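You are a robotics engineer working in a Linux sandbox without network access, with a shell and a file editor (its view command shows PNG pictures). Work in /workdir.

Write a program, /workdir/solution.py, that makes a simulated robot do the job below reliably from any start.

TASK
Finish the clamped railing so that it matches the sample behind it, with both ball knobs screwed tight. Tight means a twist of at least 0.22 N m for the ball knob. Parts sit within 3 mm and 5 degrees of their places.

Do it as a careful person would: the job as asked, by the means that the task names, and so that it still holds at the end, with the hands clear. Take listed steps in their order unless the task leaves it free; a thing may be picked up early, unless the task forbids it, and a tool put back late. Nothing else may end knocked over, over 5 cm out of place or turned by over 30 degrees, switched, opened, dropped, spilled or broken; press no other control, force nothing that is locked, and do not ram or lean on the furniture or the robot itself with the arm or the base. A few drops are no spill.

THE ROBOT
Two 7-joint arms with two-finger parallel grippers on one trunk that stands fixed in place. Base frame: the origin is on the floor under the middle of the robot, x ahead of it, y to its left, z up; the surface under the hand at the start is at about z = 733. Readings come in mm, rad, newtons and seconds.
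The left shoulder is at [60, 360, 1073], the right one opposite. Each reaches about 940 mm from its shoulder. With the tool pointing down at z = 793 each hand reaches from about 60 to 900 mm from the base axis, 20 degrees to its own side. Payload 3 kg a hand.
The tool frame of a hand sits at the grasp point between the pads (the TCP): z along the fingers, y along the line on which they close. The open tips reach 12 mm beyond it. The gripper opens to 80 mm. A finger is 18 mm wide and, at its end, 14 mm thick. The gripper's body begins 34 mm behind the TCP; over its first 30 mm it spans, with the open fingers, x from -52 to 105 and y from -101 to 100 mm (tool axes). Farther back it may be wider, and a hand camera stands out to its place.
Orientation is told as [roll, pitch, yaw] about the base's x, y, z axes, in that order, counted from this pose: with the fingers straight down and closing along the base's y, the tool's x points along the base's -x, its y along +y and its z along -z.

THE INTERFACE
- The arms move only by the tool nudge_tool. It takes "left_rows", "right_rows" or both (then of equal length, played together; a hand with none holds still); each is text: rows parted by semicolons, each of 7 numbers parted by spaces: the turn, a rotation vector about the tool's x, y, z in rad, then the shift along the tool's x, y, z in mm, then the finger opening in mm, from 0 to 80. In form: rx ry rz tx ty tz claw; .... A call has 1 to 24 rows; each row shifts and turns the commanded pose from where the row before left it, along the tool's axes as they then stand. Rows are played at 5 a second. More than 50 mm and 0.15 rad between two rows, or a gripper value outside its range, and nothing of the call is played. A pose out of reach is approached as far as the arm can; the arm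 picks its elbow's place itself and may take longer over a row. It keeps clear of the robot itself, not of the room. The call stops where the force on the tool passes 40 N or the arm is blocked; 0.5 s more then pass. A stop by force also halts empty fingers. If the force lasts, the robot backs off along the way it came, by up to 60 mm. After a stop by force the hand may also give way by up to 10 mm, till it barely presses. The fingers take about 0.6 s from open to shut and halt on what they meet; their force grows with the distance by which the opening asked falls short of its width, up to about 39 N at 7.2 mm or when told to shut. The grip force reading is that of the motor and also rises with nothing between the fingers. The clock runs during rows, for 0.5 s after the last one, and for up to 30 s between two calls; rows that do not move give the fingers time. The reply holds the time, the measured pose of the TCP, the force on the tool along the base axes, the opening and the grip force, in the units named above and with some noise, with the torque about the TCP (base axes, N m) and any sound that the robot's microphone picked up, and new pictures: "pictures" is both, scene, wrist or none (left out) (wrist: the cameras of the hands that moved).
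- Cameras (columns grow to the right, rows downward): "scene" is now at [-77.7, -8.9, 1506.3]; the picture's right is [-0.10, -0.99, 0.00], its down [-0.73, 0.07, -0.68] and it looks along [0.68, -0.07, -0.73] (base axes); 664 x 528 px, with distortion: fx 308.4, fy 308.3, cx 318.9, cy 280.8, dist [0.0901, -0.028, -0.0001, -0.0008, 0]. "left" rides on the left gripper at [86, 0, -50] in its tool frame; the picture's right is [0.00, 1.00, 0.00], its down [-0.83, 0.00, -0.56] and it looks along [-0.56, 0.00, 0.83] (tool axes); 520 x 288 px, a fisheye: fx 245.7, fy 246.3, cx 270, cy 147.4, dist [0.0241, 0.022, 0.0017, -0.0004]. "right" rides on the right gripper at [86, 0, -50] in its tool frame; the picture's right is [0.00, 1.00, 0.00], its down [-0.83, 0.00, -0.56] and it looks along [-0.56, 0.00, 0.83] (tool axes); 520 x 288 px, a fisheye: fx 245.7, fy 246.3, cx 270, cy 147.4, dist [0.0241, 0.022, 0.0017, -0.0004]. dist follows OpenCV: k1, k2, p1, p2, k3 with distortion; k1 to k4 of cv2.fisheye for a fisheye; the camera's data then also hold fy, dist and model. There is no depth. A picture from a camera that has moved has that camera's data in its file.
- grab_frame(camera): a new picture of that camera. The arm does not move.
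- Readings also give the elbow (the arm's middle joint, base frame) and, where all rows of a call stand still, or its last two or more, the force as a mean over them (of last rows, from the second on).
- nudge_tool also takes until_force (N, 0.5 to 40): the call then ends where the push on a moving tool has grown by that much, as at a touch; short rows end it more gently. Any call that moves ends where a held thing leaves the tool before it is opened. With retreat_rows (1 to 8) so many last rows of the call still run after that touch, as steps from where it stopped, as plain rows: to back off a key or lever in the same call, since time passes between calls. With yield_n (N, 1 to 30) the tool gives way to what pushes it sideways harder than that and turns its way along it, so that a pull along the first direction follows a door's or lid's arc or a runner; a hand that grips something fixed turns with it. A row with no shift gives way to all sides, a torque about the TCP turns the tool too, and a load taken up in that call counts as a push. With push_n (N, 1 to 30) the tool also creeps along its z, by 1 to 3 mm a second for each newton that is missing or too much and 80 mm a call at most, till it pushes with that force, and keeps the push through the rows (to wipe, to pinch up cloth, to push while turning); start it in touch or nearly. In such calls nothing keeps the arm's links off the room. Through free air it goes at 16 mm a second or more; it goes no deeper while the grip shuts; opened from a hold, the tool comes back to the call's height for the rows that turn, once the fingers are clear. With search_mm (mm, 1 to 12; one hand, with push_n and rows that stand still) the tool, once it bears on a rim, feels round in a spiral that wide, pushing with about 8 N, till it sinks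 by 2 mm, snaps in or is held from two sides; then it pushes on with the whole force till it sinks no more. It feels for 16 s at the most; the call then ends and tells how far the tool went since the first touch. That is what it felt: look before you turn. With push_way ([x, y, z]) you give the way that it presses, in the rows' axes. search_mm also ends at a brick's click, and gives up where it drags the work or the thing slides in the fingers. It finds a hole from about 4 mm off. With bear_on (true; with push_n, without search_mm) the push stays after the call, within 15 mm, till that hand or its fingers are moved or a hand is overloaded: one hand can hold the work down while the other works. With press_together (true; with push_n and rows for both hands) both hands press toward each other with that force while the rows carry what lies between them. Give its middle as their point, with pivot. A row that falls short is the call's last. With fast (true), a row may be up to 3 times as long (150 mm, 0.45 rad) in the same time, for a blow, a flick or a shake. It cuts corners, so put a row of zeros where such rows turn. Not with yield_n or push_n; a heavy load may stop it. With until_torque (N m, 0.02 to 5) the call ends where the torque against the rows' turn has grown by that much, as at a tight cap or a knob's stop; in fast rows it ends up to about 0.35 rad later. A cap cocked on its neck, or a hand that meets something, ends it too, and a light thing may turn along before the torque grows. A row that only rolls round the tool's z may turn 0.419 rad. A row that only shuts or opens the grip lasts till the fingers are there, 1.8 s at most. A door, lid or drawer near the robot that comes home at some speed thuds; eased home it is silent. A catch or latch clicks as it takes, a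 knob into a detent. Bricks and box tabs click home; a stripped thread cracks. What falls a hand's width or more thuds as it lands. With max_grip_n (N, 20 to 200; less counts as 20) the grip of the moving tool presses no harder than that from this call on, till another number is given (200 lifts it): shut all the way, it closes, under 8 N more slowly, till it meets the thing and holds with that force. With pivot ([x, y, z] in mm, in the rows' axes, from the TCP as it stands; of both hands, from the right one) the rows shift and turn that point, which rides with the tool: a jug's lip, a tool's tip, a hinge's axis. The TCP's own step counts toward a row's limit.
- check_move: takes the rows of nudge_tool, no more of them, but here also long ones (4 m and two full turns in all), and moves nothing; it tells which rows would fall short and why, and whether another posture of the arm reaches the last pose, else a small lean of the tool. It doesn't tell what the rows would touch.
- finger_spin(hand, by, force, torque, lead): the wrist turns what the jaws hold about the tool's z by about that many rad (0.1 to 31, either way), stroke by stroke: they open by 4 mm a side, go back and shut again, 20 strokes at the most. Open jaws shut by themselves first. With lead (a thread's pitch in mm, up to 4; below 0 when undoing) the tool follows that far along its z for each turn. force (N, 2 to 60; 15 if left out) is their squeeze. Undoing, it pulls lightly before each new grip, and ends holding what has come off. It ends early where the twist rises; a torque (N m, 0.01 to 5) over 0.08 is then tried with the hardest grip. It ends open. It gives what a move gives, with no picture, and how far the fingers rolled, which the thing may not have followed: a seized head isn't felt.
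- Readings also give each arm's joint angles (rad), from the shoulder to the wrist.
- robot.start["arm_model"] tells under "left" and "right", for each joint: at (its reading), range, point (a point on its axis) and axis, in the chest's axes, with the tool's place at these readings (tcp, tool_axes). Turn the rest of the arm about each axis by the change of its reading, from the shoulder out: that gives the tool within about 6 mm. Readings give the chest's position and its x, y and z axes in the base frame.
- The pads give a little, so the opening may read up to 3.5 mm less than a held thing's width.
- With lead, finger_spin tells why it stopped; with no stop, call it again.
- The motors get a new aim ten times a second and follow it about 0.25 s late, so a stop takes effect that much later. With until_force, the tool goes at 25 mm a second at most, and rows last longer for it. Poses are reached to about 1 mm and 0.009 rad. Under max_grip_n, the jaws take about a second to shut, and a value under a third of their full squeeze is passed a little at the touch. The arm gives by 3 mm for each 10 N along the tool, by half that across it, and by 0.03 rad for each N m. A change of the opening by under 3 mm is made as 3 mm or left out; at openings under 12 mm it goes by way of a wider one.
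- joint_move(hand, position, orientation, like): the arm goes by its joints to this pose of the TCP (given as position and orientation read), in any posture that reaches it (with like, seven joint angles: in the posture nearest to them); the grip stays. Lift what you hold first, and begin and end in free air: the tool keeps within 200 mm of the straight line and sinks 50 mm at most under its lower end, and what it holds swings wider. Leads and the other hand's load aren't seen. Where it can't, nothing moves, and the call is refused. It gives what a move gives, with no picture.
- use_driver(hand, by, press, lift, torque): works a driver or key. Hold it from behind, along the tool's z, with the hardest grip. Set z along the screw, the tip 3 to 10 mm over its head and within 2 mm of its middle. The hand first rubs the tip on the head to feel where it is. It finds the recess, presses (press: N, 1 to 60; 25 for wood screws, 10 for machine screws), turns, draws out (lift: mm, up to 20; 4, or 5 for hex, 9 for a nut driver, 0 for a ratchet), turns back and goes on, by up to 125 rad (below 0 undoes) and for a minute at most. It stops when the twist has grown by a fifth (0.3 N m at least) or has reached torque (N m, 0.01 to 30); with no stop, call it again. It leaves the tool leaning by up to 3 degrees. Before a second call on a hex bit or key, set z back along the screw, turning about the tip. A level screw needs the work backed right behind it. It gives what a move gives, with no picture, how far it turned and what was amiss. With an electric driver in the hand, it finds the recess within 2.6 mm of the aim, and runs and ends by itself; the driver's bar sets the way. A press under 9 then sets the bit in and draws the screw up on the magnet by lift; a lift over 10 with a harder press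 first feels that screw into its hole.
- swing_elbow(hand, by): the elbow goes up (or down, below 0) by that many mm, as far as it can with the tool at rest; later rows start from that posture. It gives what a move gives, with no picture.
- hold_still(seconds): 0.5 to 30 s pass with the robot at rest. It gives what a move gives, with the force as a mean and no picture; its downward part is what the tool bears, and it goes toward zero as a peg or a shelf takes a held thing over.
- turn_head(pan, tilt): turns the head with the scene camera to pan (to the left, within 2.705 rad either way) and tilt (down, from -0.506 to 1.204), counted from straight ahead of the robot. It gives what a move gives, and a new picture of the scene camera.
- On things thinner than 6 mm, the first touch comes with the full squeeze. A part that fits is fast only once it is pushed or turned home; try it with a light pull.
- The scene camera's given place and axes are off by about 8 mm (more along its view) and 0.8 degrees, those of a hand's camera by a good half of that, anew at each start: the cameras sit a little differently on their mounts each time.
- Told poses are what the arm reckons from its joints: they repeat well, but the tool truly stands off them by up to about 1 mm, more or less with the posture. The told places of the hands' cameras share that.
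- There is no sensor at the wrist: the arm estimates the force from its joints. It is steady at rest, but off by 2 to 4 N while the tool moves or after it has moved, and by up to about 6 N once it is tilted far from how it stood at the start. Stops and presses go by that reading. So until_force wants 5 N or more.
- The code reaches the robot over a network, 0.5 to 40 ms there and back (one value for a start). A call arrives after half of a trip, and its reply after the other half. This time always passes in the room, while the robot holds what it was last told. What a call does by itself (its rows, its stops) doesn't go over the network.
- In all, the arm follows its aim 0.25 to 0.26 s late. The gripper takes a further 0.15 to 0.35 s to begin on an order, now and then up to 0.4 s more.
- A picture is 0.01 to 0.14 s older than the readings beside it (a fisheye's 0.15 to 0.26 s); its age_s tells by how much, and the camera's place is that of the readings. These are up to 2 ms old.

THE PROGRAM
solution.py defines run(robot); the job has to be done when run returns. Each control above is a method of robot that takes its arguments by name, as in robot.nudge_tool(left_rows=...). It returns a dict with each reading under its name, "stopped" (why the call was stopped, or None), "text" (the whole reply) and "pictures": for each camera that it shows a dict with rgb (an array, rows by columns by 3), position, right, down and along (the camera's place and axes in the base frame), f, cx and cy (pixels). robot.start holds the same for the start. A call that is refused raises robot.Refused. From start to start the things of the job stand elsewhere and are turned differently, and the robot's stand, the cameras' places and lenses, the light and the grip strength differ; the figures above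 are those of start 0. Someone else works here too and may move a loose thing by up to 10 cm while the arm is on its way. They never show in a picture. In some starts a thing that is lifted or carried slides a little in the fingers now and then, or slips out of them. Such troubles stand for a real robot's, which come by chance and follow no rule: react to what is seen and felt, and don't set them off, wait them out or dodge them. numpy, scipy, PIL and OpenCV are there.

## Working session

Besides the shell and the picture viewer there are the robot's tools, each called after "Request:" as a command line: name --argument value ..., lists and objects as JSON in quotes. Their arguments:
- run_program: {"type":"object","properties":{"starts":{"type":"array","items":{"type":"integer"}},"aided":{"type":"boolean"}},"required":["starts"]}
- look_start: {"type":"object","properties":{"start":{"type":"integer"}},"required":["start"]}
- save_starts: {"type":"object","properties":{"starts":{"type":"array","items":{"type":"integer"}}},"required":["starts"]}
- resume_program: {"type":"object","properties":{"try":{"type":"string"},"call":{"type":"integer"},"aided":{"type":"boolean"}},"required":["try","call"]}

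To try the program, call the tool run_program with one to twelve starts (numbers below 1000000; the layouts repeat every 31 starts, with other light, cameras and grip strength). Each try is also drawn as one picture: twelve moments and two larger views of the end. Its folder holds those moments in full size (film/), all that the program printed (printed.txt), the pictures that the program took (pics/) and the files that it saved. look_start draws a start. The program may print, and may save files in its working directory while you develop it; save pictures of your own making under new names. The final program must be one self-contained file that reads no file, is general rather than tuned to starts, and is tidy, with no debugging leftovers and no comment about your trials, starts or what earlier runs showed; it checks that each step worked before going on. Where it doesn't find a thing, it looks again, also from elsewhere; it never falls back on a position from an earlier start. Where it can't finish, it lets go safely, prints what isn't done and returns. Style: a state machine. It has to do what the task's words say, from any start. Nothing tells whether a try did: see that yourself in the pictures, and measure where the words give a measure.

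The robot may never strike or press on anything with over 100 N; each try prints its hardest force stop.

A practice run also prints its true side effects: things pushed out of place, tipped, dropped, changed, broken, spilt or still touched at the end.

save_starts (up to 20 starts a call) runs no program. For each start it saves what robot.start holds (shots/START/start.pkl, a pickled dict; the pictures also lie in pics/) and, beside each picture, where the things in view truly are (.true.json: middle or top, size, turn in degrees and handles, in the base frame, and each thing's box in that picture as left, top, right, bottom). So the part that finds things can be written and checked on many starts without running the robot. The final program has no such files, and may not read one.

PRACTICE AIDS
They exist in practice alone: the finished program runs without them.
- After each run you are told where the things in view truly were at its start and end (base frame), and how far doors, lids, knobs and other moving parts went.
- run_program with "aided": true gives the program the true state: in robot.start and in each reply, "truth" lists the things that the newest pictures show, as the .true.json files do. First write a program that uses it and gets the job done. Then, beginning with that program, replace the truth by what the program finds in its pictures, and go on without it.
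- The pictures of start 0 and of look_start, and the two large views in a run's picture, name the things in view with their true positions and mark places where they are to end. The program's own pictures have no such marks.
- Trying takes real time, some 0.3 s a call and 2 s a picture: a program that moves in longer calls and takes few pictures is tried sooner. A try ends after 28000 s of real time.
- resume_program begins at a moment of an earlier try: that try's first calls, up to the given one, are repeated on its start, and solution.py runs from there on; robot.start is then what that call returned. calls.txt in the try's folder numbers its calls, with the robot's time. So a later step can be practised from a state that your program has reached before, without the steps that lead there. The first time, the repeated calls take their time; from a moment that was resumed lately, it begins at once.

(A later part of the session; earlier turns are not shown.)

```bash
cd /workdir/dev/src; cat 01* 02* 03*
```

```text
"""Finish a clamped railing so that it matches the sample behind it.

The robot finds the frame, calibrates its cameras on it, reads the order of the balusters from the
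sample and finds the loose parts. Each part is then picked and taken to its place. A part that no
grip takes there directly is first laid down where one does. Lengths are mm, angles rad, and poses
4 x 4 matrices in the base frame.
"""
import functools
import heapq
import itertools
from dataclasses import dataclass, field, replace

import cv2
import numpy as np
from scipy.spatial import ConvexHull
from scipy.spatial.transform import Rotation

HANDS = ("left", "right")
TABLE = 733.0
UP = np.array([0.0, 0.0, 1.0])
TOOL_DOWN = np.diag([-1.0, 1.0, -1.0])


class Setback(Exception):
    """A step did not work; the job goes on from a new look at the table."""


def other_hand(hand):
    return HANDS[hand == "left"]


# ---------------------------------------------------------------- geometry

def unit(v):
    return v / (np.linalg.norm(v, axis=-1, keepdims=True) + 1e-12)


def turn(vector):
    vector = np.asarray(vector, float)
    return Rotation.from_rotvec(vector.reshape(-1, 3)).as_matrix().reshape(vector.shape + (3,))


def turn_vector(matrix):
    return Rotation.from_matrix(matrix.reshape(-1, 3, 3)).as_rotvec().reshape(matrix.shape[:-1])


def yawed(angle):
    return turn(np.multiply.outer(angle, UP))


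def wrapped(angle):
    return (angle + np.pi) % (2 * np.pi) - np.pi


def angle_between(a, b):
    return np.arctan2(np.linalg.norm(np.cross(a, b), axis=-1), np.sum(a * b, axis=-1))


def shortest_turn(a, b):
    """The rotation vector that takes direction a to direction b."""
    return unit(np.cross(a, b)) * angle_between(a, b)[..., None]


def pose(position=(0, 0, 0), rotation=np.eye(3)):
    position = np.asarray(position, float)
    out = np.zeros(np.broadcast_shapes(position.shape[:-1], rotation.shape[:-2]) + (4, 4))
    out[..., :3, :3], out[..., :3, 3], out[..., 3, 3] = rotation, position, 1
    return out


def place(poses):
    return poses[..., :3, 3]


def axes(poses):
    return poses[..., :3, :3]


def inverse(poses):
    return np.linalg.inv(poses)


def shifted(poses, offset):
    return pose(place(poses) + offset, axes(poses))


def carried(poses, points):
    """Points given in the axes of one or many poses, in the outer frame."""
    return points @ np.swapaxes(axes(poses), -1, -2) + place(poses)[..., None, :]


def grid(*ranges):
    return np.stack(np.meshgrid(*ranges, indexing="ij"), -1).reshape(-1, len(ranges)).astype(float)


def ramp(value, low, high):
    return np.clip((value - low) / (high - low), 0, 1)
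# ---------------------------------------------------------------- shapes of the things

class Piece:
    """A convex solid of one colour, with points along its edges and the two faces that meet there."""

    def __init__(self, corners, colour, spacing):
        self.corners, self.colour = corners, colour
        self.low, self.high = corners.min(0), corners.max(0)
        hull = ConvexHull(corners)
        self.planes = np.unique(hull.equations.round(5), axis=0)
        rows = []
        for face, (normal, others) in enumerate(zip(hull.equations[:, :3], hull.neighbors)):
            for side, other in enumerate(others):
                if other > face and normal @ hull.equations[other, :3] < 0.9999:
                    a, b = corners[np.delete(hull.simplices[face], side)]
                    count = max(1, round(np.linalg.norm(b - a) / spacing))
                    for share in (np.arange(count) + 0.5) / count:
                        rows.append([a + share * (b - a), unit(b - a), normal, hull.equations[other, :3]])
        self.edges = np.array(rows)


def block(low, high, colour, spacing=6.0):
    return Piece(grid(*zip(low, high)), colour, spacing)


def turned(profile, colour, x=0.0, z=0.0):
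    """A solid of revolution about the z axis from (height, radius) pairs."""
    ring = np.linspace(0, 2 * np.pi, 20, endpoint=False)
    corners = [[x + 1.006 * r * np.cos(a), 1.006 * r * np.sin(a), z + s] for s, r in profile for a in ring]
    return Piece(np.array(corners), colour, 3.5)


def mirrored(profile):
    return [(-s, r) for s, r in profile]


class Shape:
    """A union of convex pieces; holes are (x, y, z, radius) in faces that look along z."""

    def __init__(self, name, pieces, holes=(), round_=False):
        self.name, self.pieces, self.round = name, pieces, round_
        self.holes = np.array(holes, float).reshape(-1, 4)
        self.edges = np.concatenate([p.edges for p in pieces])
        self.edge_colours = np.concatenate([[p.colour] * len(p.edges) for p in pieces])
        points = np.concatenate([p.corners for p in pieces] + [self.edges[:, 0]])
        self.skin = points[np.unique(np.round(points / 5), axis=0, return_index=True)[1]]
        self.cloud = points[np.unique(np.round(points / 12), axis=0, return_index=True)[1]]
        self.middles = pose([(p.low + p.high) / 2 for p in pieces])
        self.halves = np.array([(p.high - p.low) / 2 for p in pieces])
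        self.colours = np.array([p.colour for p in pieces])


TENON = [(75, 7), (86, 7), (89, 4.5)]


def baluster(name, colour, both_ends, between):
    ends = [turned(TENON, "pale"), turned(mirrored(TENON), "pale")]
    runs = both_ends + [mirrored(run) for run in both_ends] + between
    return Shape(name, ends + [turned(run, colour) for run in runs], round_=True)


VASE = baluster("brown baluster", "brown", [[(61, 8.3), (68.5, 12.8), (75, 12.9)]], [
    [(-61, 8.3), (-50, 13.1), (-40, 15.5), (-31, 16.7), (-15, 14.8), (0, 12.2), (15, 9.7)],
    [(15, 9.7), (27, 7.9)], [(27, 7.9), (47, 7.1)], [(47, 7.1), (55, 11.5), (61, 8.3)]])
BOBBIN = baluster("teal baluster", "teal", [[(16, 9), (22, 13.1), (28, 7.9)], [(28, 7.9), (55, 7.9)], [(55, 7.9), (67, 13), (75, 13)]],
                  [[(-16, 9), (-8, 13.8), (8, 13.8), (16, 9)]])
BALL = [(0.5 + 19.6 * np.sin(a), 19.6 * np.cos(a)) for a in np.radians(np.arange(-63, 82, 18))] + [(20, 0.5)]
KNOB = Shape("ball knob", [turned(BALL, "brown"), turned([(-28, 15.9), (-24, 15.9), (-17, 9.5)], "brown")], round_=True)
KNOB_BASE = 28.0

POST_X, SLOT_X = 178.0, 56.0 * np.arange(-2, 3)
FRAME_FOOT, POST_TOP, STUD_TOP = 36.0, 150.0, 188.0
RAIL = Shape("top rail", [block((-200, -23, -13), (200, 23, 13), "brown")],
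             holes=[(x, 0, 13, 8.5) for x in (-POST_X, POST_X)])


def frame_pieces():
    """Bottom rail and posts, with the origin in the mouth of the middle hole and x along the rail."""
    return [block((-200, -25, -FRAME_FOOT), (200, 25, 0), "brown")] + [
        block((x - 17, -17, 0), (x + 17, 17, POST_TOP), "brown") for x in (-POST_X, POST_X)]


FRAME = Shape("frame", frame_pieces() + [piece for x in (-POST_X, POST_X) for piece in (
    turned([(POST_TOP, 8), (171, 8), (174, 5.5)], "pale", x),
    turned([(174, 4), (STUD_TOP, 4)], "steel", x),
    block((x + np.sign(x) * 22 - 4, -28, -FRAME_FOOT), (x + np.sign(x) * 22 + 4, 28, -2), "steel"),
    block((x + np.sign(x) * 34 - 22, -32, -FRAME_FOOT), (x + np.sign(x) * 34 + 22, 32, 4 - FRAME_FOOT), "steel"))],
    holes=[(x, 0, 0, 7.2) for x in SLOT_X])
SAMPLE_FOOT = 94.0
SAMPLE = Shape("sample", frame_pieces() + [
    block((-200, -23, POST_TOP), (200, 23, 176), "brown"),
    block((-210, -50, -SAMPLE_FOOT), (210, 50, -FRAME_FOOT), "pale"),
    block((-130, -17, 0), (130, 17, POST_TOP), "other")]
    + [turned(BALL, "brown", x, 176 + KNOB_BASE) for x in (-POST_X, POST_X)])
LONG_RACK = Shape("rack", [block((-100, -20, -10), (100, 20, 10), "pale")])
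SHORT_RACK = Shape("rack", [block((-65, -20, -10), (65, 20, 10), "pale")])


@dataclass(eq=False)
class Thing:
    shape: Shape
    pose: np.ndarray
    laid: bool = False
    troubles: int = 0


LYING = {VASE: (16.0, -0.04), BOBBIN: (14.0, 0.0), KNOB: (20.0, 0.19)}
STANDING = {BOBBIN: 95.0, KNOB: KNOB_BASE, RAIL: 13.0, LONG_RACK: 10.0, SHORT_RACK: 10.0}


def resting(shape, x, y, yaw, lying):
    """Poses of a thing at rest on the table."""
    height, rise = LYING[shape] if lying else (STANDING[shape], 1.0)
    return pose(np.stack(np.broadcast_arrays(x, y, TABLE + height), -1), yawed(yaw) @ turn([0, -np.arccos(rise), 0]))


@dataclass(eq=False)
class Seat:
    """A part's place in the frame's axes, how high over it the part first touches, and when its turn comes."""
    shape: Shape
    local: np.ndarray
    entry: float
    stage: int
    part: Thing = None
    tight: bool = False


def railing_seats(pattern):
    """The seats for a pattern of (shape, foot down), in the order of work: vases first, from the posts inward."""
    slots = sorted(zip(SLOT_X, pattern), key=lambda slot: (slot[1][0] is not VASE, -abs(slot[0])))
    return ([Seat(shape, pose([x, 0, 75], turn([0 if foot_down else np.pi, 0, 0])), 14, 0) for x, (shape, foot_down) in slots]
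            + [Seat(RAIL, pose([0, 0, POST_TOP + 13]), STUD_TOP - POST_TOP, 1)]
            + [Seat(KNOB, pose([x, 0, POST_TOP + 26 + KNOB_BASE]), 12, 2) for x in (-POST_X, POST_X)])


def aligning(shape, at, goal):
    """The least rigid motion that brings a part to a pose; a round part may end spun about its axis."""
    spin = shortest_turn(at[:3, 2], goal[:3, 2]) if shape.round else turn_vector(axes(goal) @ axes(at).T)
    return pose(place(goal), turn(spin)) @ pose(-place(at))


def apart(shape, at, goal):
    """The farthest that any point of a part is from where it would be at another pose."""
    points = carried(at, shape.cloud)
    return np.linalg.norm(carried(aligning(shape, at, goal), points) - points, axis=1).max()


def solids(things, colour=None):
    """The boxes round the pieces of some things, or round those of one colour, as poses and half sizes."""
    chosen = [(t, (t.shape.colours == colour) | (colour is None)) for t in things]
    return (np.concatenate([t.pose @ t.shape.middles[own] for t, own in chosen] + [np.zeros((0, 4, 4))]),
            np.concatenate([t.shape.halves[own] for t, own in chosen] + [np.zeros((0, 3))]))


def joined(*boxes):
    return tuple(np.concatenate(part) for part in zip(*boxes))


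def hidden(eyes, points, boxes, margin=1.0):
    """Which lines of sight from the eyes to the points pass through one of the boxes."""
    eyes, points = np.broadcast_arrays(eyes, points)
    back, half = inverse(boxes[0]), boxes[1][:, None] + margin
    start = carried(back, eyes.reshape(-1, 3))
    way = carried(back, points.reshape(-1, 3)) - start
    way[np.abs(way) < 1e-9] = 1e-9
    a, b = (-half - start) / way, (half - start) / way
    enter, leave = np.minimum(a, b).max(-1), np.maximum(a, b).min(-1)
    return ((enter < leave) & (enter < 1) & (leave > 0)).any(0).reshape(points.shape[:-1])


def backed(eyes, points, boxes, margin=1.0):
    """Which lines of sight go on from the points to one of the boxes."""
    return hidden(points, points + 800 * unit(points - eyes), boxes, margin)


# ---------------------------------------------------------------- shape of a hand, in tool axes

HAND_CAMERA = pose([86, 0, -51], np.array([[0, 1, 0], [-0.827, 0, -0.562], [-0.562, 0, 0.827]]).T)
HAND_BODY = np.array([[(-32, -102, -100), (32, 102, -34)], [(-52, -16, -85), (-26, 16, -48)],
                      [(32, -14, -85), (106, 14, -34)], [(-48, -55, -165), (48, 55, -100)],
                      [(-35, -92, -138), (35, -55, -104)], [(-10, 55, -116), (10, 100, -100)]], float)


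def box_skin(low, high, spacing):
    points = grid(*[np.linspace(a, b, int(np.ceil((b - a) / spacing)) + 1) for a, b in zip(low, high)])
    return points[(np.isclose(points, low) | np.isclose(points, high))[:, :2].any(1) | np.isclose(points[:, 2], high[2])]


def tapered(points):
    """The housing narrows toward the fingers and toward its ends."""
    x, y, z = points.T
    return np.stack([x * (0.67 + ramp(-z, 34, 100) * (0.33 - 0.2 * (y / 102) ** 2)), y * (0.95 + 0.05 * ramp(-z, 34, 50)), z], 1)


BODY_CLOUD = np.concatenate([tapered(box_skin(*HAND_BODY[0], 13))]
                            + [box_skin(low, high, step) for (low, high), step in zip(HAND_BODY[1:], (16, 15, 25, 18, 23))])


def finger_cloud(opening):
    rings = [(12, 9, 14), (2, 9, 14), (-8, 9.5, 16), (-20, 10, 21), (-34, 10.5, 26)]
    return np.array([[x * width, side * (opening / 2 + y * thick), z] for z, width, thick in rings
                     for x in (-1, 0, 1) for y in (0, 0.5, 1) for side in (-1, 1)])


def hand_cloud(opening):
    return np.concatenate([finger_cloud(opening), BODY_CLOUD])


def hand_boxes(tool, opening):
    """What a hand hides from a camera: the fingers and the body."""
    middles = [(0, side * (opening / 2 + y), z) for side in (-1, 1) for y, z in ((7, 0), (14, -23))] + [(0, 0, -67)]
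    halves = [(10, 8, 13), (11, 15, 11)] * 2 + [(32, 102, 33)]
    return tool @ pose(middles), np.array(halves, float)
# ---------------------------------------------------------------- cameras and pictures

@dataclass
class Camera:
    """What is learnt about a camera: the colour of the table in it, and how it sits off its told pose."""
    spread: np.ndarray
    white: np.ndarray = None
    offset: np.ndarray = field(default_factory=lambda: np.zeros(6))
    mount: np.ndarray = field(default_factory=pose)

    def adjust(self, offset):
        self.offset, self.mount = offset, pose(offset[:3], turn(offset[3:]))


def tint(rgb, colour):
    """How much a colour, taken relative to the table's, looks like a material (0 to 1)."""
    logs = np.log(np.maximum(rgb, 0) + 0.02)
    red, yellow = logs[..., 0] - logs[..., 1], logs[..., 1] - logs[..., 2]
    if colour == "brown":
        return ramp(red - 0.45 * yellow, 0.06, 0.14)
    if colour == "teal":
        return ramp(-red, 0.08, 0.22)
    return ramp(red + yellow, 0.2, 0.34) * ramp(red, 0.04, 0.1) * ramp(-red, -0.36, -0.26)


def told_pose(picture):
    left, _, right = np.linalg.svd(np.array([picture["right"], picture["down"], picture["along"]], float).T)
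    return pose(picture["position"], left @ right)


class View:
    """A picture with its camera's pose and lens, and the boxes of the robot that may hide things in it."""

    def __init__(self, picture, told, camera, robot_boxes):
        self.told, self.camera, self.robot_boxes = told, camera, robot_boxes
        self.focal = np.array([picture["f"], picture.get("fy", picture["f"])])
        self.centre = np.array([picture["cx"], picture["cy"]])
        self.dist = np.append(picture.get("dist", []), np.zeros(5))
        self.fisheye = picture.get("model") == "fisheye"
        self.rgb = np.asarray(picture["rgb"], np.float32)
        if camera.white is None:
            table = grid(np.arange(350, 900, 20), np.arange(-500, 500, 20), [TABLE])
            pixels, seen = self.project(table)
            seen &= ~hidden(self.eye, table, robot_boxes, 10)
            camera.white = np.median(self.sample(pixels[seen]), axis=0)
        self.rgb, self.tints = self.rgb / camera.white, {}

    @property
    def pose(self):
        return self.told @ self.camera.mount

    @property
    def eye(self):
        return place(self.pose)

    def project(self, points):
        """The pixels of points, and which of them lie in the picture."""
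        own = self.pose
        x, y, z = np.moveaxis((points - place(own)) @ axes(own), -1, 0)
        k = self.dist
        if self.fisheye:
            radius = np.hypot(x, y) + 1e-9
            angle = np.arctan2(radius, z)
            scale = angle * np.polyval([k[3], k[2], k[1], k[0], 1], angle ** 2) / radius
            flat, ahead = np.stack([x * scale, y * scale], -1), angle < 1.3
        else:
            x, y = x / np.maximum(z, 1), y / np.maximum(z, 1)
            r2 = x * x + y * y
            scale = np.polyval([k[4], k[1], k[0], 1], r2)
            flat = np.stack([x * scale + 2 * k[2] * x * y + k[3] * (r2 + 2 * x * x),
                             y * scale + k[2] * (r2 + 2 * y * y) + 2 * k[3] * x * y], -1)
            ahead = (z > 1) & (r2 < 2)
        pixels = flat * self.focal + self.centre
        size = np.array(self.rgb.shape[1::-1])
        return pixels, ahead & ((pixels > 3) & (pixels < size - 4)).all(-1)

    def sample(self, pixels, image=None):
        """The picture, or an image of its size, between its pixels."""
        image = self.rgb if image is None else image
        count = pixels[..., 0].size
        flat = np.zeros((count // 1024 + 1, 1024, 2), np.float32)
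        flat.reshape(-1, 2)[:count] = np.clip(pixels.reshape(-1, 2), -1, 2000)
        out = cv2.remap(image, flat, None, cv2.INTER_LINEAR, borderMode=cv2.BORDER_REPLICATE)
        return out.reshape((-1,) + image.shape[2:])[:count].reshape(pixels.shape[:-1] + image.shape[2:])

    def tinted(self, colour):
        if colour not in self.tints:
            self.tints[colour] = tint(cv2.GaussianBlur(self.rgb, (0, 0), 0.7), colour).astype(np.float32)
        return self.tints[colour]

    def mm_per_pixel(self, points):
        return np.linalg.norm(points - self.eye, axis=-1) / self.focal[0]


# ---------------------------------------------------------------- fitting a shape to its edges

def outline(shape, eye):
    """Points on a shape's outline and on the rims of its holes, with tangents, outward ways and colours."""
    points, tangents, first, second = np.moveaxis(shape.edges, 1, 0)
    sight = points - eye
    keep = (np.sum(sight * first, 1) * np.sum(sight * second, 1) < 0) & np.isin(shape.edge_colours, list(CHROMA))
    points, tangents, colours = points[keep], tangents[keep], shape.edge_colours[keep]
    outward = unit(np.cross(tangents, sight[keep]))
    outward *= np.sign(np.sum(outward * (first + second)[keep], 1))[:, None]
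    rays = points + outward * (0.6 + 0.004 * np.linalg.norm(sight[keep], axis=1))[:, None] - eye
    free = np.ones(len(points), bool)
    for piece in shape.pieces:
        slope, height = rays @ piece.planes[:, :3].T, piece.planes @ np.append(eye, 1)
        meet = -height / np.where(np.abs(slope) < 1e-9, 1e-9, slope)
        free &= np.where(slope < 0, meet, 0).max(1) > np.where(slope >= 0, meet, np.inf).min(1)
    parts = [(points[free], tangents[free], outward[free], colours[free])]
    ring = yawed(np.linspace(0, 2 * np.pi, 20, endpoint=False))
    for hole in shape.holes:
        if unit(eye - hole[:3])[2] > 0.35:
            rim = hole[:3] + hole[3] * ring[:, :, 0]
            seen = ~hidden(eye, rim + 2 * UP, (shape.middles, shape.halves), 0.5)
            parts.append((rim[seen], ring[seen, :, 1], ring[seen, :, 0], np.full(seen.sum(), "hole")))
    return [np.concatenate(column) for column in zip(*parts)]


CHROMA = {"brown": np.array([1, -1.45, 0.45]), "teal": np.array([-1, 1, 0]), "pale": np.array([0.6, 0, -0.6])}


@dataclass
class Edges:
    """Outline points of a shape in one view and where the picture has an edge beside each."""
    view: View
    points: np.ndarray
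    normals: np.ndarray
    targets: np.ndarray
    weights: np.ndarray
    due: np.ndarray

    def misses(self, at):
        return np.sum((self.view.project(carried(at, self.points))[0] - self.targets) * self.normals, 1)


def find_edges(view, shape, at, others, reach):
    """Looks across a shape's outline, reach mm either way, for a step from its colour to another.

    Where one of the other things stands behind it in the same colour, no edge is due and none is believed.
    """
    points, tangents, outward, colours = outline(shape, carried(inverse(at), view.eye[None])[0])
    world = carried(at, points)
    pixels, seen = view.project(world)
    seen[seen] = ~hidden(view.eye, world[seen], joined(solids(others), view.robot_boxes))
    points, tangents, outward, colours, world, pixels = (
        column[seen] for column in (points, tangents, outward, colours, world, pixels))
    along = unit(view.project(carried(at, points + 0.1 * tangents))[0] - pixels)
    normals = along[:, ::-1] * [1, -1]
    normals *= np.sign(np.sum(normals * (view.project(carried(at, points + 0.1 * outward))[0] - pixels), 1))[:, None]
    span = np.clip(reach / view.mm_per_pixel(world), 1.5, 24)
    steps = np.arange(-2 * np.ceil(span.max(initial=2)) - 6, 2 * np.ceil(span.max(initial=2)) + 7) / 2
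    lines = pixels[:, None] + steps[:, None] * normals[:, None]
    rgb = sum(view.sample(lines + side * along[:, None]) for side in (-1, 0, 1)) / 3
    count = len(steps) - 12

    def window(*offsets):
        return sum(rgb[:, 6 + k:6 + k + count] for k in offsets) / len(offsets)

    inner, outer, step = window(-5, -4, -3, -2), window(2, 3, 4, 5), window(-2, -1) - window(1, 2)
    gate, strength = np.zeros((2,) + inner.shape[:2])
    for colour in np.unique(colours):
        own = colours == colour
        if colour == "hole":
            gate[own] = ramp(1 - inner[own, :, 0] / (outer[own, :, 0] + 0.01), 0.15, 0.4)
            strength[own] = np.maximum(-step[own, :, 0], 0)
        else:
            lit = ramp(outer[own].sum(-1) / (inner[own].sum(-1) + 0.01), 0.3, 0.55)
            gate[own] = ramp(tint(inner[own], colour) - lit * tint(outer[own], colour), 0.15, 0.7)
            strength[own] = np.maximum(step[own] @ CHROMA[colour], 0) + 0.25 * np.abs(step[own].mean(-1))
    offsets = steps[6:-6]
    peak = np.zeros(gate.shape, bool)
    peak[:, 1:-1] = (strength[:, 1:-1] >= strength[:, :-2]) & (strength[:, 1:-1] > strength[:, 2:])
    near = np.abs(offsets) / span[:, None]
    merit = gate * np.sqrt(strength) * peak * np.exp(-0.7 * near ** 2) * (near <= 1)
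    best, row = np.clip(merit.argmax(1), 1, count - 2), np.arange(len(points))
    before, top, after = (strength[row, best + k] for k in (-1, 0, 1))
    found = offsets[best] + 0.25 * np.clip((after - before) / (2 * top - before - after + 1e-9), -1, 1)
    weights = gate[row, best] * (merit[row, best] > 0)
    beside = carried(at, points + (found * view.mm_per_pixel(world))[:, None] * outward)
    due = np.ones(len(points), bool)
    for colour in set(colours) & set(CHROMA):
        own, alike = colours == colour, solids(others, colour)
        due[own] = ~backed(view.eye, world[own], alike, 2)
        weights[own] *= ~backed(view.eye, beside[own], alike, 2)
    return Edges(view, points, normals, pixels + found[:, None] * normals, weights, due)


@dataclass
class Fit:
    pose: np.ndarray
    support: float
    count: int
    error: float


def nudged(at, step):
    return pose(place(at) + step[:3], turn(step[3:]) @ axes(at))


def fit_shape(shape, guess, views, others, prior, reaches=(12, 7, 4, 2.5), calibrate=()):
    """Moves a shape, and the mounts of the cameras to calibrate, till its outline lies on the edges.

    prior(pose) gives residuals, in standard deviations, for what is known without the pictures.
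    Blur lets the outline swell or shrink a little in each view, the more the smaller the shape is in it.
    """
    at, probes = guess, np.array([0.05] * 3 + [5e-4] * 3 + ([0.05] * 3 + [2e-4] * 3) * len(calibrate))
    for reach in reaches:
        found = [e for e in (find_edges(view, shape, at, others, reach) for view in views) if len(e.points)]
        if not found:
            return Fit(guess, 0.0, 0, np.inf)
        grains = [e.view.mm_per_pixel(carried(at, e.points)) for e in found]
        scales = np.clip(0.35 * reach / np.concatenate(grains), 0.7, 8)
        weights = np.concatenate([e.weights / np.sqrt(1 + e.weights.sum() / 60) for e in found])
        mounts = [camera.offset for camera in calibrate]

        def residuals(step):
            for camera, mount, change in zip(calibrate, mounts, step[6:].reshape(-1, 6)):
                camera.adjust(mount + change)
            moved = nudged(at, step[:6])
            return np.concatenate([e.misses(moved) for e in found] + [prior(moved)] + [c.offset / c.spread for c in calibrate])

        base = residuals(0 * probes)
        slopes = np.stack([(residuals(probe) - base) / probe.sum() for probe in np.diag(probes)], 1)
        swells = np.repeat(np.diag([np.clip(0.5 * g.mean() ** 2, 0.15, 0.5) for g in grains]), [len(g) for g in grains], axis=0)
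        slopes = np.hstack([slopes, np.pad(swells, ((0, len(base) - len(swells)), (0, 0)))])
        damping = np.diag([1e-3] * 3 + [4] * 3 + [0] * 6 * len(calibrate) + [1] * len(found))
        left, trust = base, np.ones(len(base))
        for loose in (2, 1.5, 1, 1, 1):
            trust[:len(weights)] = weights / (1 + (left[:len(weights)] / (loose * scales)) ** 2) ** 2
            spread = np.linalg.inv((slopes.T * trust) @ slopes + damping)
            step = -spread @ (slopes.T * trust) @ base
            left = base + slopes @ step
        residuals(step[:len(probes)])
        at = nudged(at, step[:6])
    good = np.concatenate([e.weights > 0.3 for e in found]) & (np.abs(left[:len(weights)]) < 1.5 * scales)
    due = good | np.concatenate([e.due for e in found])
    return Fit(at, good.sum() / max(due.sum(), 1), int(good.sum()), float(np.sqrt(np.linalg.eigvalsh(spread[:3, :3])[-1])))


def near_prior(known, shift, twist):
    """A pose lies near a known one, by so many mm along and rad about its own axes."""
    back = inverse(known)

    def prior(at):
        change = back @ at
        return np.concatenate([place(change) / shift, turn_vector(axes(change)) / twist])
    return prior


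def grip_prior(tool, known, slide, swing):
    """A held part lies near a known pose, but for sliding between the pads and swinging about their axis."""
    def prior(at):
        change = inverse(tool) @ at @ inverse(known) @ tool
        return np.concatenate([place(change) / [slide, 0.7, slide], turn_vector(axes(change)) / [0.008, swing, 0.008]])
    return prior


def level_prior(height, axis_rise=1.0, give=0.7):
    """A thing rests with its origin at this height and its z axis rising by this sine."""
    def prior(at):
        lean = at[:2, 2] if axis_rise == 1 else [at[2, 2] - axis_rise]
        return np.append(np.divide(lean, 0.006 * give), (at[2, 3] - height) / give)
    return prior
```

```bash
cd /workdir/dev/src; cat 04* 05*
```

```text
# ---------------------------------------------------------------- finding things

def tint_at(views, points, colour):
    """How much some points show a colour, in each view; and in which views they can be seen."""
    shown, seen = [], []
    for view in views:
        pixels, inside = view.project(points)
        shown.append(view.sample(pixels, view.tinted(colour)))
        seen.append(inside)
    return np.array(shown), np.array(seen)


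def distinct_best(poses, scores, count, apart):
    best = []
    for k in np.argsort(-scores)[:4000]:
        if all(np.linalg.norm(place(poses[k]) - place(other)) > apart for other in best):
            best.append(poses[k])
        if len(best) == count:
            break
    return best


def likely_poses(views, poses, inside, outside, colour, count):
    """The poses at which some points of a thing show its colour most, and points beside it least."""
    shown, seen = tint_at(views, carried(poses, np.concatenate([inside, outside])), colour)
    mean = (shown * seen).sum(0) / (seen.sum(0) + 0.2)
    return distinct_best(poses, mean[:, :len(inside)].mean(1) - mean[:, len(inside):].mean(1), count, 25)


def crosswise_poses(xs, ys, height):
    x, y, yaw = grid(xs, ys, np.radians(np.arange(60, 121, 6))).T
    return pose(np.stack([x, y, 0 * x + height], 1), yawed(yaw))


FRAME_INSIDE = np.concatenate([grid(np.arange(-140, 141, 56), [0], [-8]), grid([-POST_X, POST_X], [0], [30, 80, 130])])
FRAME_OUTSIDE = np.concatenate([grid([-215, -140, 140, 215], [0], [70, 125]), grid([-120, 0, 120], [45], [-FRAME_FOOT])])


def find_frame(view):
    """The frame's pose in a picture of the whole table, or None."""
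    height = TABLE + FRAME_FOOT
    poses = crosswise_poses(np.arange(500, 900, 12), np.arange(-600, 601, 12), height)
    fits = [fit_shape(FRAME, guess, [view], [], level_prior(height), (20, 14, 9, 6))
            for guess in likely_poses([view], poses, FRAME_INSIDE, FRAME_OUTSIDE, "brown", 5)]
    best = max(fits, key=lambda fit: fit.support)
    return best.pose if best.support > 0.55 and best.count > 100 else None


def find_sample(views, frame):
    """The pose of the finished railing that stands behind the frame, or None."""
    height = TABLE + SAMPLE_FOOT
    x, y, _ = place(frame)
    poses = crosswise_poses(x + np.arange(130, 450, 12), y + np.arange(-350, 351, 12), height)
    inside = np.concatenate([FRAME_INSIDE, grid(np.arange(-160, 161, 64), [0], [163]), grid([-POST_X, POST_X], [0], [204])])
    outside = np.concatenate([grid([-222, -145, 145, 222], [0], [80, 115]), grid([-120, 0, 120], [0], [205])])
    fits = [fit_shape(SAMPLE, guess, views, [Thing(FRAME, frame)], level_prior(height, give=2), (18, 12, 7, 4))
            for guess in likely_poses(views[:1], poses, inside, outside, "brown", 3)]
    best = max(fits, key=lambda fit: fit.support)
    return best.pose if best.support > 0.45 else None


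def read_sample(views, sample, boxes):
    """The shape of the sample's baluster in each slot and whether its foot is down; None if unclear."""
    def share(points, colour):
        shown, seen = tint_at(views, points, colour)
        weights = np.array([inside * ~hidden(view.eye, points, joined(boxes, view.robot_boxes)) / view.mm_per_pixel(points) ** 2
                            * (abs(unit(view.eye - points[0]) @ sample[:3, 0]) < 0.6) for view, inside in zip(views, seen)])
        return (shown * weights).sum() / weights.sum() if weights.sum() > 0.2 else np.nan

    pattern = []
    for x in SLOT_X:
        middle = carried(sample, grid([x], [0], np.arange(40, 101, 10)))
        brown, teal = share(middle, "brown"), share(middle, "teal")
        low, high = (share(carried(sample, grid([x - 12.5, x + 12.5], [0], 75 + s + np.arange(-8, 9, 4))), "brown") for s in (-31, 31))
        if teal > brown + 0.3:
            pattern.append((BOBBIN, True))
        elif brown > teal + 0.3 and abs(low - high) > 0.2:
            pattern.append((VASE, low > high))
        else:
            return None
    return pattern


def settle(shape, guess, views, others, reaches=(12, 7, 4, 2.5)):
    """Fits a loose part: as resting on the table, unless its edges show that it is propped up or tilted."""
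    free = fit_shape(shape, guess, views, others, near_prior(guess, 15, 0.3), reaches)
    if shape in LYING and abs(guess[2, 2]) < 0.7:
        height, rise = LYING[shape]
    else:
        height, rise = STANDING.get(shape, guess[2, 3] - TABLE), 1
    level = fit_shape(shape, guess if free.support < 0.6 else free.pose, views, others, level_prior(TABLE + height, rise), reaches[1:])
    return level if level.count >= 0.93 * free.count else free


class TableMap:
    """The colours that some views show just above the table, without the things already known."""
    CELL, HEIGHT = 3.0, TABLE + 16

    def __init__(self, views, centre, known):
        self.views, self.corner = views, centre[:2] - [450, 660]
        self.size = (290, 440)
        points = grid(*[self.corner[k] + self.CELL * np.arange(self.size[k]) for k in (0, 1)], [self.HEIGHT])
        self.points = points.reshape(*self.size, 3)
        self.tints, self.weights = {colour: [] for colour in CHROMA}, []
        for view in views:
            pixels, seen = view.project(self.points)
            for colour, maps in self.tints.items():
                maps.append(view.sample(pixels, view.tinted(colour)))
            steepness = unit(view.eye - self.points)[..., 2]
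            self.weights.append((seen * ramp(steepness, 0.2, 0.7) / view.mm_per_pixel(self.points)).astype(np.float32))
            self.blank(view, self.weights[-1], carried(view.robot_boxes[0], view.robot_boxes[1][:, None] * grid(*[(-1, 1)] * 3)))
        for thing in known:
            self.explain(thing)

    def blank(self, view, weights, pieces):
        eye = view.eye
        for corners in pieces:
            if corners[:, 2].min() < eye[2] - 10:
                stretch = (eye[2] - self.HEIGHT) / np.maximum(eye[2] - corners[:, 2:], 10)
                cells = (eye[:2] + (corners[:, :2] - eye[:2]) * stretch - self.corner) / self.CELL
                hull = cv2.convexHull(np.round(cells[:, ::-1]).astype(np.int32))
                cv2.fillConvexPoly(weights, hull, 0)
                cv2.polylines(weights, [hull], True, 0, 2)

    def explain(self, thing):
        for view, weights in zip(self.views, self.weights):
            self.blank(view, weights, [carried(thing.pose, piece.corners) for piece in thing.shape.pieces])

    def evidence(self, colour):
        """From -1 where the views deny a thing of this colour to 1 where they all show one; 0 if unseen."""
        total = sum(self.weights)
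        shown = sum(w * t for w, t in zip(self.weights, self.tints[colour]))
        return (2 * shown / (shown + 2.5 * (total - shown) + 1e-6) - 1) * total / (total + 0.05)

    def guesses(self, shape, colour, lying, count):
        """The resting poses at which a shape covers most of a colour and has least of it round it."""
        evidence, best, best_yaw = self.evidence(colour), np.full(self.size, -np.inf), np.zeros(self.size)
        radius = int(np.abs(shape.skin).max() / self.CELL) + 6
        yaws = [0] if shape is KNOB else np.radians(np.arange(0, 360, 6) if shape is VASE else np.arange(0, 180, 4))
        for yaw in yaws:
            body, at = np.zeros((2 * radius + 1,) * 2, np.float32), resting(shape, 0, 0, yaw, lying)
            for piece in shape.pieces:
                if piece.colour == colour:
                    cells = carried(at, piece.corners)[:, 1::-1] / self.CELL + radius
                    cv2.fillConvexPoly(body, cv2.convexHull(np.round(cells).astype(np.int32)), 1)
            ring = cv2.dilate(body, np.ones((9, 9))) - cv2.dilate(body, np.ones((3, 3)))
            score = cv2.filter2D(evidence, -1, body / body.sum() - 0.5 * ring / ring.sum(), borderType=cv2.BORDER_CONSTANT)
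            best_yaw[score > best], best = yaw, np.maximum(best, score)
        near = np.flatnonzero(best > 0.15)
        if not len(near):
            return []
        x, y, _ = self.points.reshape(-1, 3)[near].T
        return distinct_best(resting(shape, x, y, best_yaw.ravel()[near], lying), best.ravel()[near], count, 30)

    def standing_guesses(self, colour, height, count, known):
        """Places where a baluster of this colour may stand with its middle at a height."""
        feet = self.points[::2, ::2] * [1, 1, 0] + height * UP
        shown, seen = tint_at(self.views, feet[:, :, None] + grid([0], [0], [-55, -22, 0, 22, 65]), colour)
        score = ((shown * seen).sum(0) / (seen.sum(0) + 0.5)).mean(-1)
        score -= 1.5 * cv2.GaussianBlur(score, (0, 0), 6)
        boxes, halves = solids(known)
        taken = (np.abs(carried(inverse(boxes), feet.reshape(-1, 3))) < halves[:, None] + 15).all(-1).any(0)
        return distinct_best(pose(feet.reshape(-1, 3)), np.where(taken, -1, score.ravel()), count, 30)


def overlaps(shape, at, things):
    """Whether the core of a part at this pose would lie inside other things."""
    boxes, halves = solids(things)
    inner = carried(inverse(boxes), carried(at, place(shape.middles)))
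    return (np.abs(inner) < halves[:, None] - 3).all(-1).any(0).mean() > 0.2


def trusted(fit):
    return fit.support > 0.55 and fit.count >= 25


def guesses_for(shape, table, known):
    """Poses at which to try a shape, in each way in which it can rest."""
    colour = shape.pieces[-1].colour
    guesses = table.guesses(shape, colour, shape in (VASE, BOBBIN), 3)
    if shape is BOBBIN:
        return table.standing_guesses(colour, TABLE + STANDING[BOBBIN], 3, known) + guesses
    if shape is VASE:
        return guesses + [pose(place(g), yawed(np.pi) @ axes(g)) for g in guesses]
    if shape is KNOB:
        return guesses + [resting(KNOB, *place(g)[:2], yaw, True) for g in guesses[:2] for yaw in np.arange(6) * np.pi / 3]
    return guesses


def nearest_views(views, position, count=7):
    return sorted(views, key=lambda view: np.linalg.norm(view.eye - position) + 1e4 * (not view.project(position)[1]))[:count]


def find_parts(views, frame, known, wanted):
    """Finds things of the wanted shapes on the table, the plainest first."""
    table, found, wanted = TableMap(views, place(frame), known), [], list(wanted)
    for least, shape in itertools.product((0.75, 0.55, 0.55), (BOBBIN, LONG_RACK, SHORT_RACK, RAIL, KNOB, VASE)):
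        while shape in wanted:
            fits = []
            for guess in guesses_for(shape, table, known + found):
                fit = settle(shape, guess, nearest_views(views, place(guess)), known + found)
                if trusted(fit) and fit.support > least and not overlaps(shape, fit.pose, known + found):
                    fits.append(fit)
                    if shape is not VASE or fit.support > 0.85:
                        break
            if not fits:
                break
            found.append(Thing(shape, max(fits, key=lambda fit: fit.support).pose))
            table.explain(found[-1])
            wanted.remove(shape)
    return found
# ---------------------------------------------------------------- room to move in

LINK_GAP = 6.0


class Terrain:
    """The heights of things over the table, once for each of several margins round them."""
    MARGINS = np.array([1, 2.5, 4, 7, 12, 20, 35])
    CORNER, CELLS = np.array([200, -1000]), np.array([1000, 1900])

    def __init__(self, things):
        self.boxes = solids(things)
        self.heights = np.full((len(self.MARGINS), *self.CELLS), 15, np.uint16)
        ring = yawed(np.linspace(0, 2 * np.pi, 16, endpoint=False))[:, :2, 0]
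        corners = [carried(t.pose, piece.corners) for t in things for piece in t.shape.pieces]
        for points in sorted(corners, key=lambda c: c[:, 2].max()):
            foot = cv2.convexHull((points[:, :2] - self.CORNER).astype(np.float32))
            for margin, layer in zip(self.MARGINS, self.heights):
                wide = (foot + (margin - 0.5) * ring).reshape(-1, 2)[:, ::-1]
                height = 10 * max(points[:, 2].max() - TABLE + margin, 1.5)
                cv2.fillConvexPoly(layer, cv2.convexHull(np.round(wide * 8).astype(np.int32)), height, shift=3)

    def room(self, clouds):
        """The widest margin that each cloud of points keeps from the things; 0 where it touches."""
        cells = np.clip(np.round(clouds[..., :2] - self.CORNER).astype(np.int32), 0, self.CELLS - 1)
        index = (cells[..., 0] * self.CELLS[1] + cells[..., 1]).reshape(-1, clouds.shape[-2])
        heights = 10 * (clouds[..., 2] - TABLE).reshape(index.shape)
        room, left = np.zeros(len(index)), np.arange(len(index))
        for margin, layer in zip(self.MARGINS, self.heights):
            left = left[(heights[left] > layer.ravel()[index[left]]).all(1)]
            room[left] = margin
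        return room.reshape(clouds.shape[:-2])

    def link_room(self, links):
        """How far the balls that stand for an arm's links keep from the things and the table."""
        room = links[..., 2] - TABLE
        for box, half in zip(*self.boxes):
            if box[2, 3] + np.abs(box[2, :3]) @ half > links[..., 2].min(initial=np.inf) - 100:
                outside = np.maximum(np.abs((links - place(box)) @ axes(box)) - half, 0)
                room = np.minimum(room, np.linalg.norm(outside, axis=-1))
        return (room - Arm.BALLS[:, -1]).min(-1)


# ---------------------------------------------------------------- an arm

class Arm:
    """Predicts the postures that the arm takes when its tool is led along a path."""
    NEUTRAL = np.array([0, -0.2, 0, 2.2, 0, 1.15, 0])
    STRETCHED_ELBOW = 0.62
    # Offsets from the wrist toward the elbow, the bulge of the forearm, the tool's axis and its tip; radius.
    BALLS = np.array([(384, 0, 0, 0, 65), (300, 0, 0, 0, 62), (230, 0, 0, 0, 60), (170, 25, 0, 0, 58), (110, 65, 0, 0, 48),
                      (55, 82, 0, 0, 46), (0, 85, 0, 0, 54), (0, 40, 0, 0, 52), (0, 0, 0, 0, 52), (0, 0, 44, 0, 50),
                      (0, 0, 88, -40, 48), (0, 0, 88, 10, 50), (0, 0, 88, 60, 48)])

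    def __init__(self, model, chest):
        self.zero, self.limits = np.array(model["at"]), np.array(model["range"])
        self.limits[3, 0] = self.STRETCHED_ELBOW
        self.points = carried(chest, np.array(model["point"]))
        self.axes = unit(np.array(model["axis"]) @ axes(chest).T)
        self.tool = chest @ pose(model["tcp"], np.array(model["tool_axes"]).T)
        self.skews = np.cross(np.eye(3), self.axes[:, None])
        self.shoulder = self.points[0]
        self.neutral = np.append(self.NEUTRAL[:6], self.limits[6].mean())
        tool, _, joint_axes = self.forward(self.neutral[None])
        self.middle_yaw = np.arctan2(-tool[0, 1, 0], -tool[0, 0, 0])
        self.yaw_signs = np.sign(joint_axes[0, [0, 6], 2])

    def forward(self, joints):
        """Tool poses, and a point on and the direction of each joint's axis."""
        rotation, shift = np.tile(np.eye(3), (len(joints), 1, 1)), np.zeros((len(joints), 3))
        points, directions = np.empty((2, len(joints), 7, 3))
        angles = (joints - self.zero).T[:, :, None, None]
        for k, (skew, sine, cosine) in enumerate(zip(self.skews, np.sin(angles), np.cos(angles))):
            points[:, k], directions[:, k] = rotation @ self.points[k] + shift, rotation @ self.axes[k]
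            rotation = rotation @ (np.eye(3) + sine * skew + (1 - cosine) * (skew @ skew))
            shift = points[:, k] - rotation @ self.points[k]
        return pose(shift, rotation) @ self.tool, points, directions

    def approach(self, joints, goals, rounds):
        """Least joint motion toward the goal poses; also gives how far off they remain, in mm."""
        for _ in range(rounds):
            tools, points, directions = self.forward(joints)
            twist = np.cross(axes(tools), axes(goals), axis=1).sum(2) / 2
            error = np.concatenate([(place(goals) - place(tools)) / 1000, twist], 1)
            slopes = np.concatenate([np.cross(directions, place(tools)[:, None] - points) / 1000, directions], 2)
            damped = np.swapaxes(slopes, 1, 2) @ slopes + 2e-5 * np.eye(6)
            step = (slopes @ np.linalg.solve(damped, error[..., None]))[..., 0]
            joints = joints + step / np.maximum(1, np.abs(step).max(1, keepdims=True) / 0.35)
        return joints, np.linalg.norm(error * [1000, 1000, 1000, 200, 200, 200], axis=1)

    def slack(self, joints):
        return np.minimum(joints - self.limits[:, 0], self.limits[:, 1] - joints).min(-1)

    def links(self, joints):
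        """The middles of the balls that stand for the forearm and the wrist."""
        tools, points, directions = self.forward(joints)
        wrist, tip, side = points[:, 5], tools[:, :3, 2], np.sign(self.shoulder[1])
        ways = [side * directions[:, 4], -side * directions[:, 5], unit(np.cross(tip, np.cross(place(tools) - wrist, tip))), tip]
        return wrist[:, None] + self.BALLS[:, :4] @ np.stack(ways, 1)

    def bearing(self, positions):
        return np.arctan2(positions[..., 1] - self.shoulder[1], positions[..., 0] - self.shoulder[0])

    def course(self, tools):
        """Poses as position, lean from straight down, and yaw within the wrist's range."""
        lean = shortest_turn(-UP, tools[..., :3, 2])
        level = turn(-lean) @ axes(tools)
        middle = self.middle_yaw + self.bearing(place(tools))
        yaw = middle + wrapped(np.arctan2(-level[..., 1, 0], -level[..., 0, 0]) - middle)
        return np.concatenate([place(tools), lean[..., :2], yaw[..., None]], -1)

    def rough_yaw(self, joints, course):
        """The tool's yaw as the wrist's joints tell it, which says on which side of its range the wrist is."""
        return self.middle_yaw + self.bearing(course) + self.yaw_signs[1] * (joints[6] - self.neutral[6] + joints[4])

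    @staticmethod
    def poses(course):
        lean = np.concatenate([course[..., 3:5], 0 * course[..., :1]], -1)
        return pose(course[..., :3], turn(lean) @ yawed(course[..., 5]) @ TOOL_DOWN)

    def drawn_in(self, course, height):
        """About the same yaw with the tool straight down at an easy reach, where it can roll freely."""
        out = course[..., :2] - self.shoulder[:2]
        easy = course.copy()
        easy[..., :2] = self.shoulder[:2] + unit(out) * np.clip(np.linalg.norm(out, axis=-1, keepdims=True), 400, 620)
        middle = self.middle_yaw + self.bearing(course)
        easy[..., 2], easy[..., 3:5], easy[..., 5] = height, 0, np.clip(course[..., 5], middle - 2.6, middle + 2.6)
        return easy

    def solve(self, tools):
        """Postures for poses, as reached from the neutral one, and their slack (below 0: out of reach)."""
        goal = self.course(tools)
        easy, bearing = self.drawn_in(goal, 1000), self.bearing(goal)
        joints = np.tile(self.neutral, (len(goal), 1))
        joints[:, [0, 6]] += self.yaw_signs * np.stack([bearing, easy[:, 5] - bearing - self.middle_yaw], 1)
        for share in np.linspace(0, 1, 7):
            joints, _ = self.approach(joints, self.poses(easy + share * (goal - easy)), 2)
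        joints, miss = self.approach(joints, tools, 4)
        return joints, np.where(miss < 1, self.slack(joints), -1)

    def follow(self, joints, path):
        """The postures along a path, or None where the arm cannot keep to it."""
        least, postures = min(0.02, self.slack(joints) - 0.03), [joints[None]]
        for goal in path:
            posture, miss = self.approach(postures[-1], goal[None], 3)
            if miss[0] > 3 or self.slack(posture[0]) < least or np.abs(posture - postures[-1]).max() > 0.5:
                return None
            postures.append(posture)
        return np.concatenate(postures[1:])


def steps_along(corners, stride, twist):
    """A course through some corners, cut into steps of at most stride mm and twist rad."""
    steps = []
    for a, b in zip(corners, corners[1:]):
        spin = np.linalg.norm(b[3:5] - a[3:5]) + abs(b[5] - a[5])
        count = int(np.ceil(max(np.linalg.norm(b[:3] - a[:3]) / stride, spin / twist)))
        steps += [a + (b - a) * k / count for k in range(1, count + 1)]
    return np.array(steps or corners[-1:])


def clear_of_arm(links, tools, other_arm):
    """Whether an arm's links and hand keep away from the points along the other arm."""
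    own = np.concatenate([links, carried(tools, np.array([[0, -60, -60], [0, 60, -60], [60, 0, -40]]))], 1)
    return np.linalg.norm(own[:, :, None] - other_arm, axis=-1).min((1, 2)) > 170


def find_route(arm, joints, start, goal, cloud, terrain, other_arm, pace):
    """The shortest of some ways up, over and down that the arm can follow with room all round."""
    first, last = arm.course(start), arm.course(goal)
    first[5] += 2 * np.pi * np.round((arm.rough_yaw(joints, first) - first[5]) / (2 * np.pi))
    lowest = max(first[2], last[2])

    def raised(course, height):
        return np.concatenate([course[:2], [max(height, course[2])], course[3:]])

    ways = [[first, last]]
    for height in [lowest, lowest + 40] + [h for h in (920, 1000, 1070, 1130, 1200) if h > lowest + 60]:
        for up, down in itertools.product((height, first[2] + 40, 0), (height, last[2] + 40, 0)):
            ends = raised(first, min(up, height)), raised(last, min(down, height))
            easy = arm.drawn_in(first, height), arm.drawn_in(last, height)
            ways += [[first, ends[0], *middle, ends[1], last] for middle in ([], easy[:1], easy[1:], easy)]
    distinct = {np.round(steps_along(way, 60, 0.3), 1).tobytes(): way for way in ways}
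    fallback = None
    for way in sorted(distinct.values(), key=lambda way: len(steps_along(way, 20, 0.06))):
        fine = steps_along(way, 16, 0.08)
        passing = np.minimum(*(np.abs((fine - end) * [1, 1, 0, 200, 200, 200]).max(1) for end in (first, last)))
        clouds = carried(arm.poses(fine), cloud)
        room = np.minimum(terrain.room(clouds), clouds[..., 2].min(1) - TABLE)
        if (room < np.minimum(7, passing / 4 - 1)).any():
            continue
        roomy = (room >= np.minimum(20, passing / 4 - 1)).all()
        if fallback is not None and not roomy:
            continue
        path = arm.poses(steps_along(way, *pace))
        postures = arm.follow(joints, path)
        if postures is None:
            continue
        links = arm.links(postures)
        if (terrain.link_room(links) > LINK_GAP).all() and clear_of_arm(links, path, other_arm)[len(path) // 8:].all():
            if roomy:
                return path
            fallback = path
    return fallback
```

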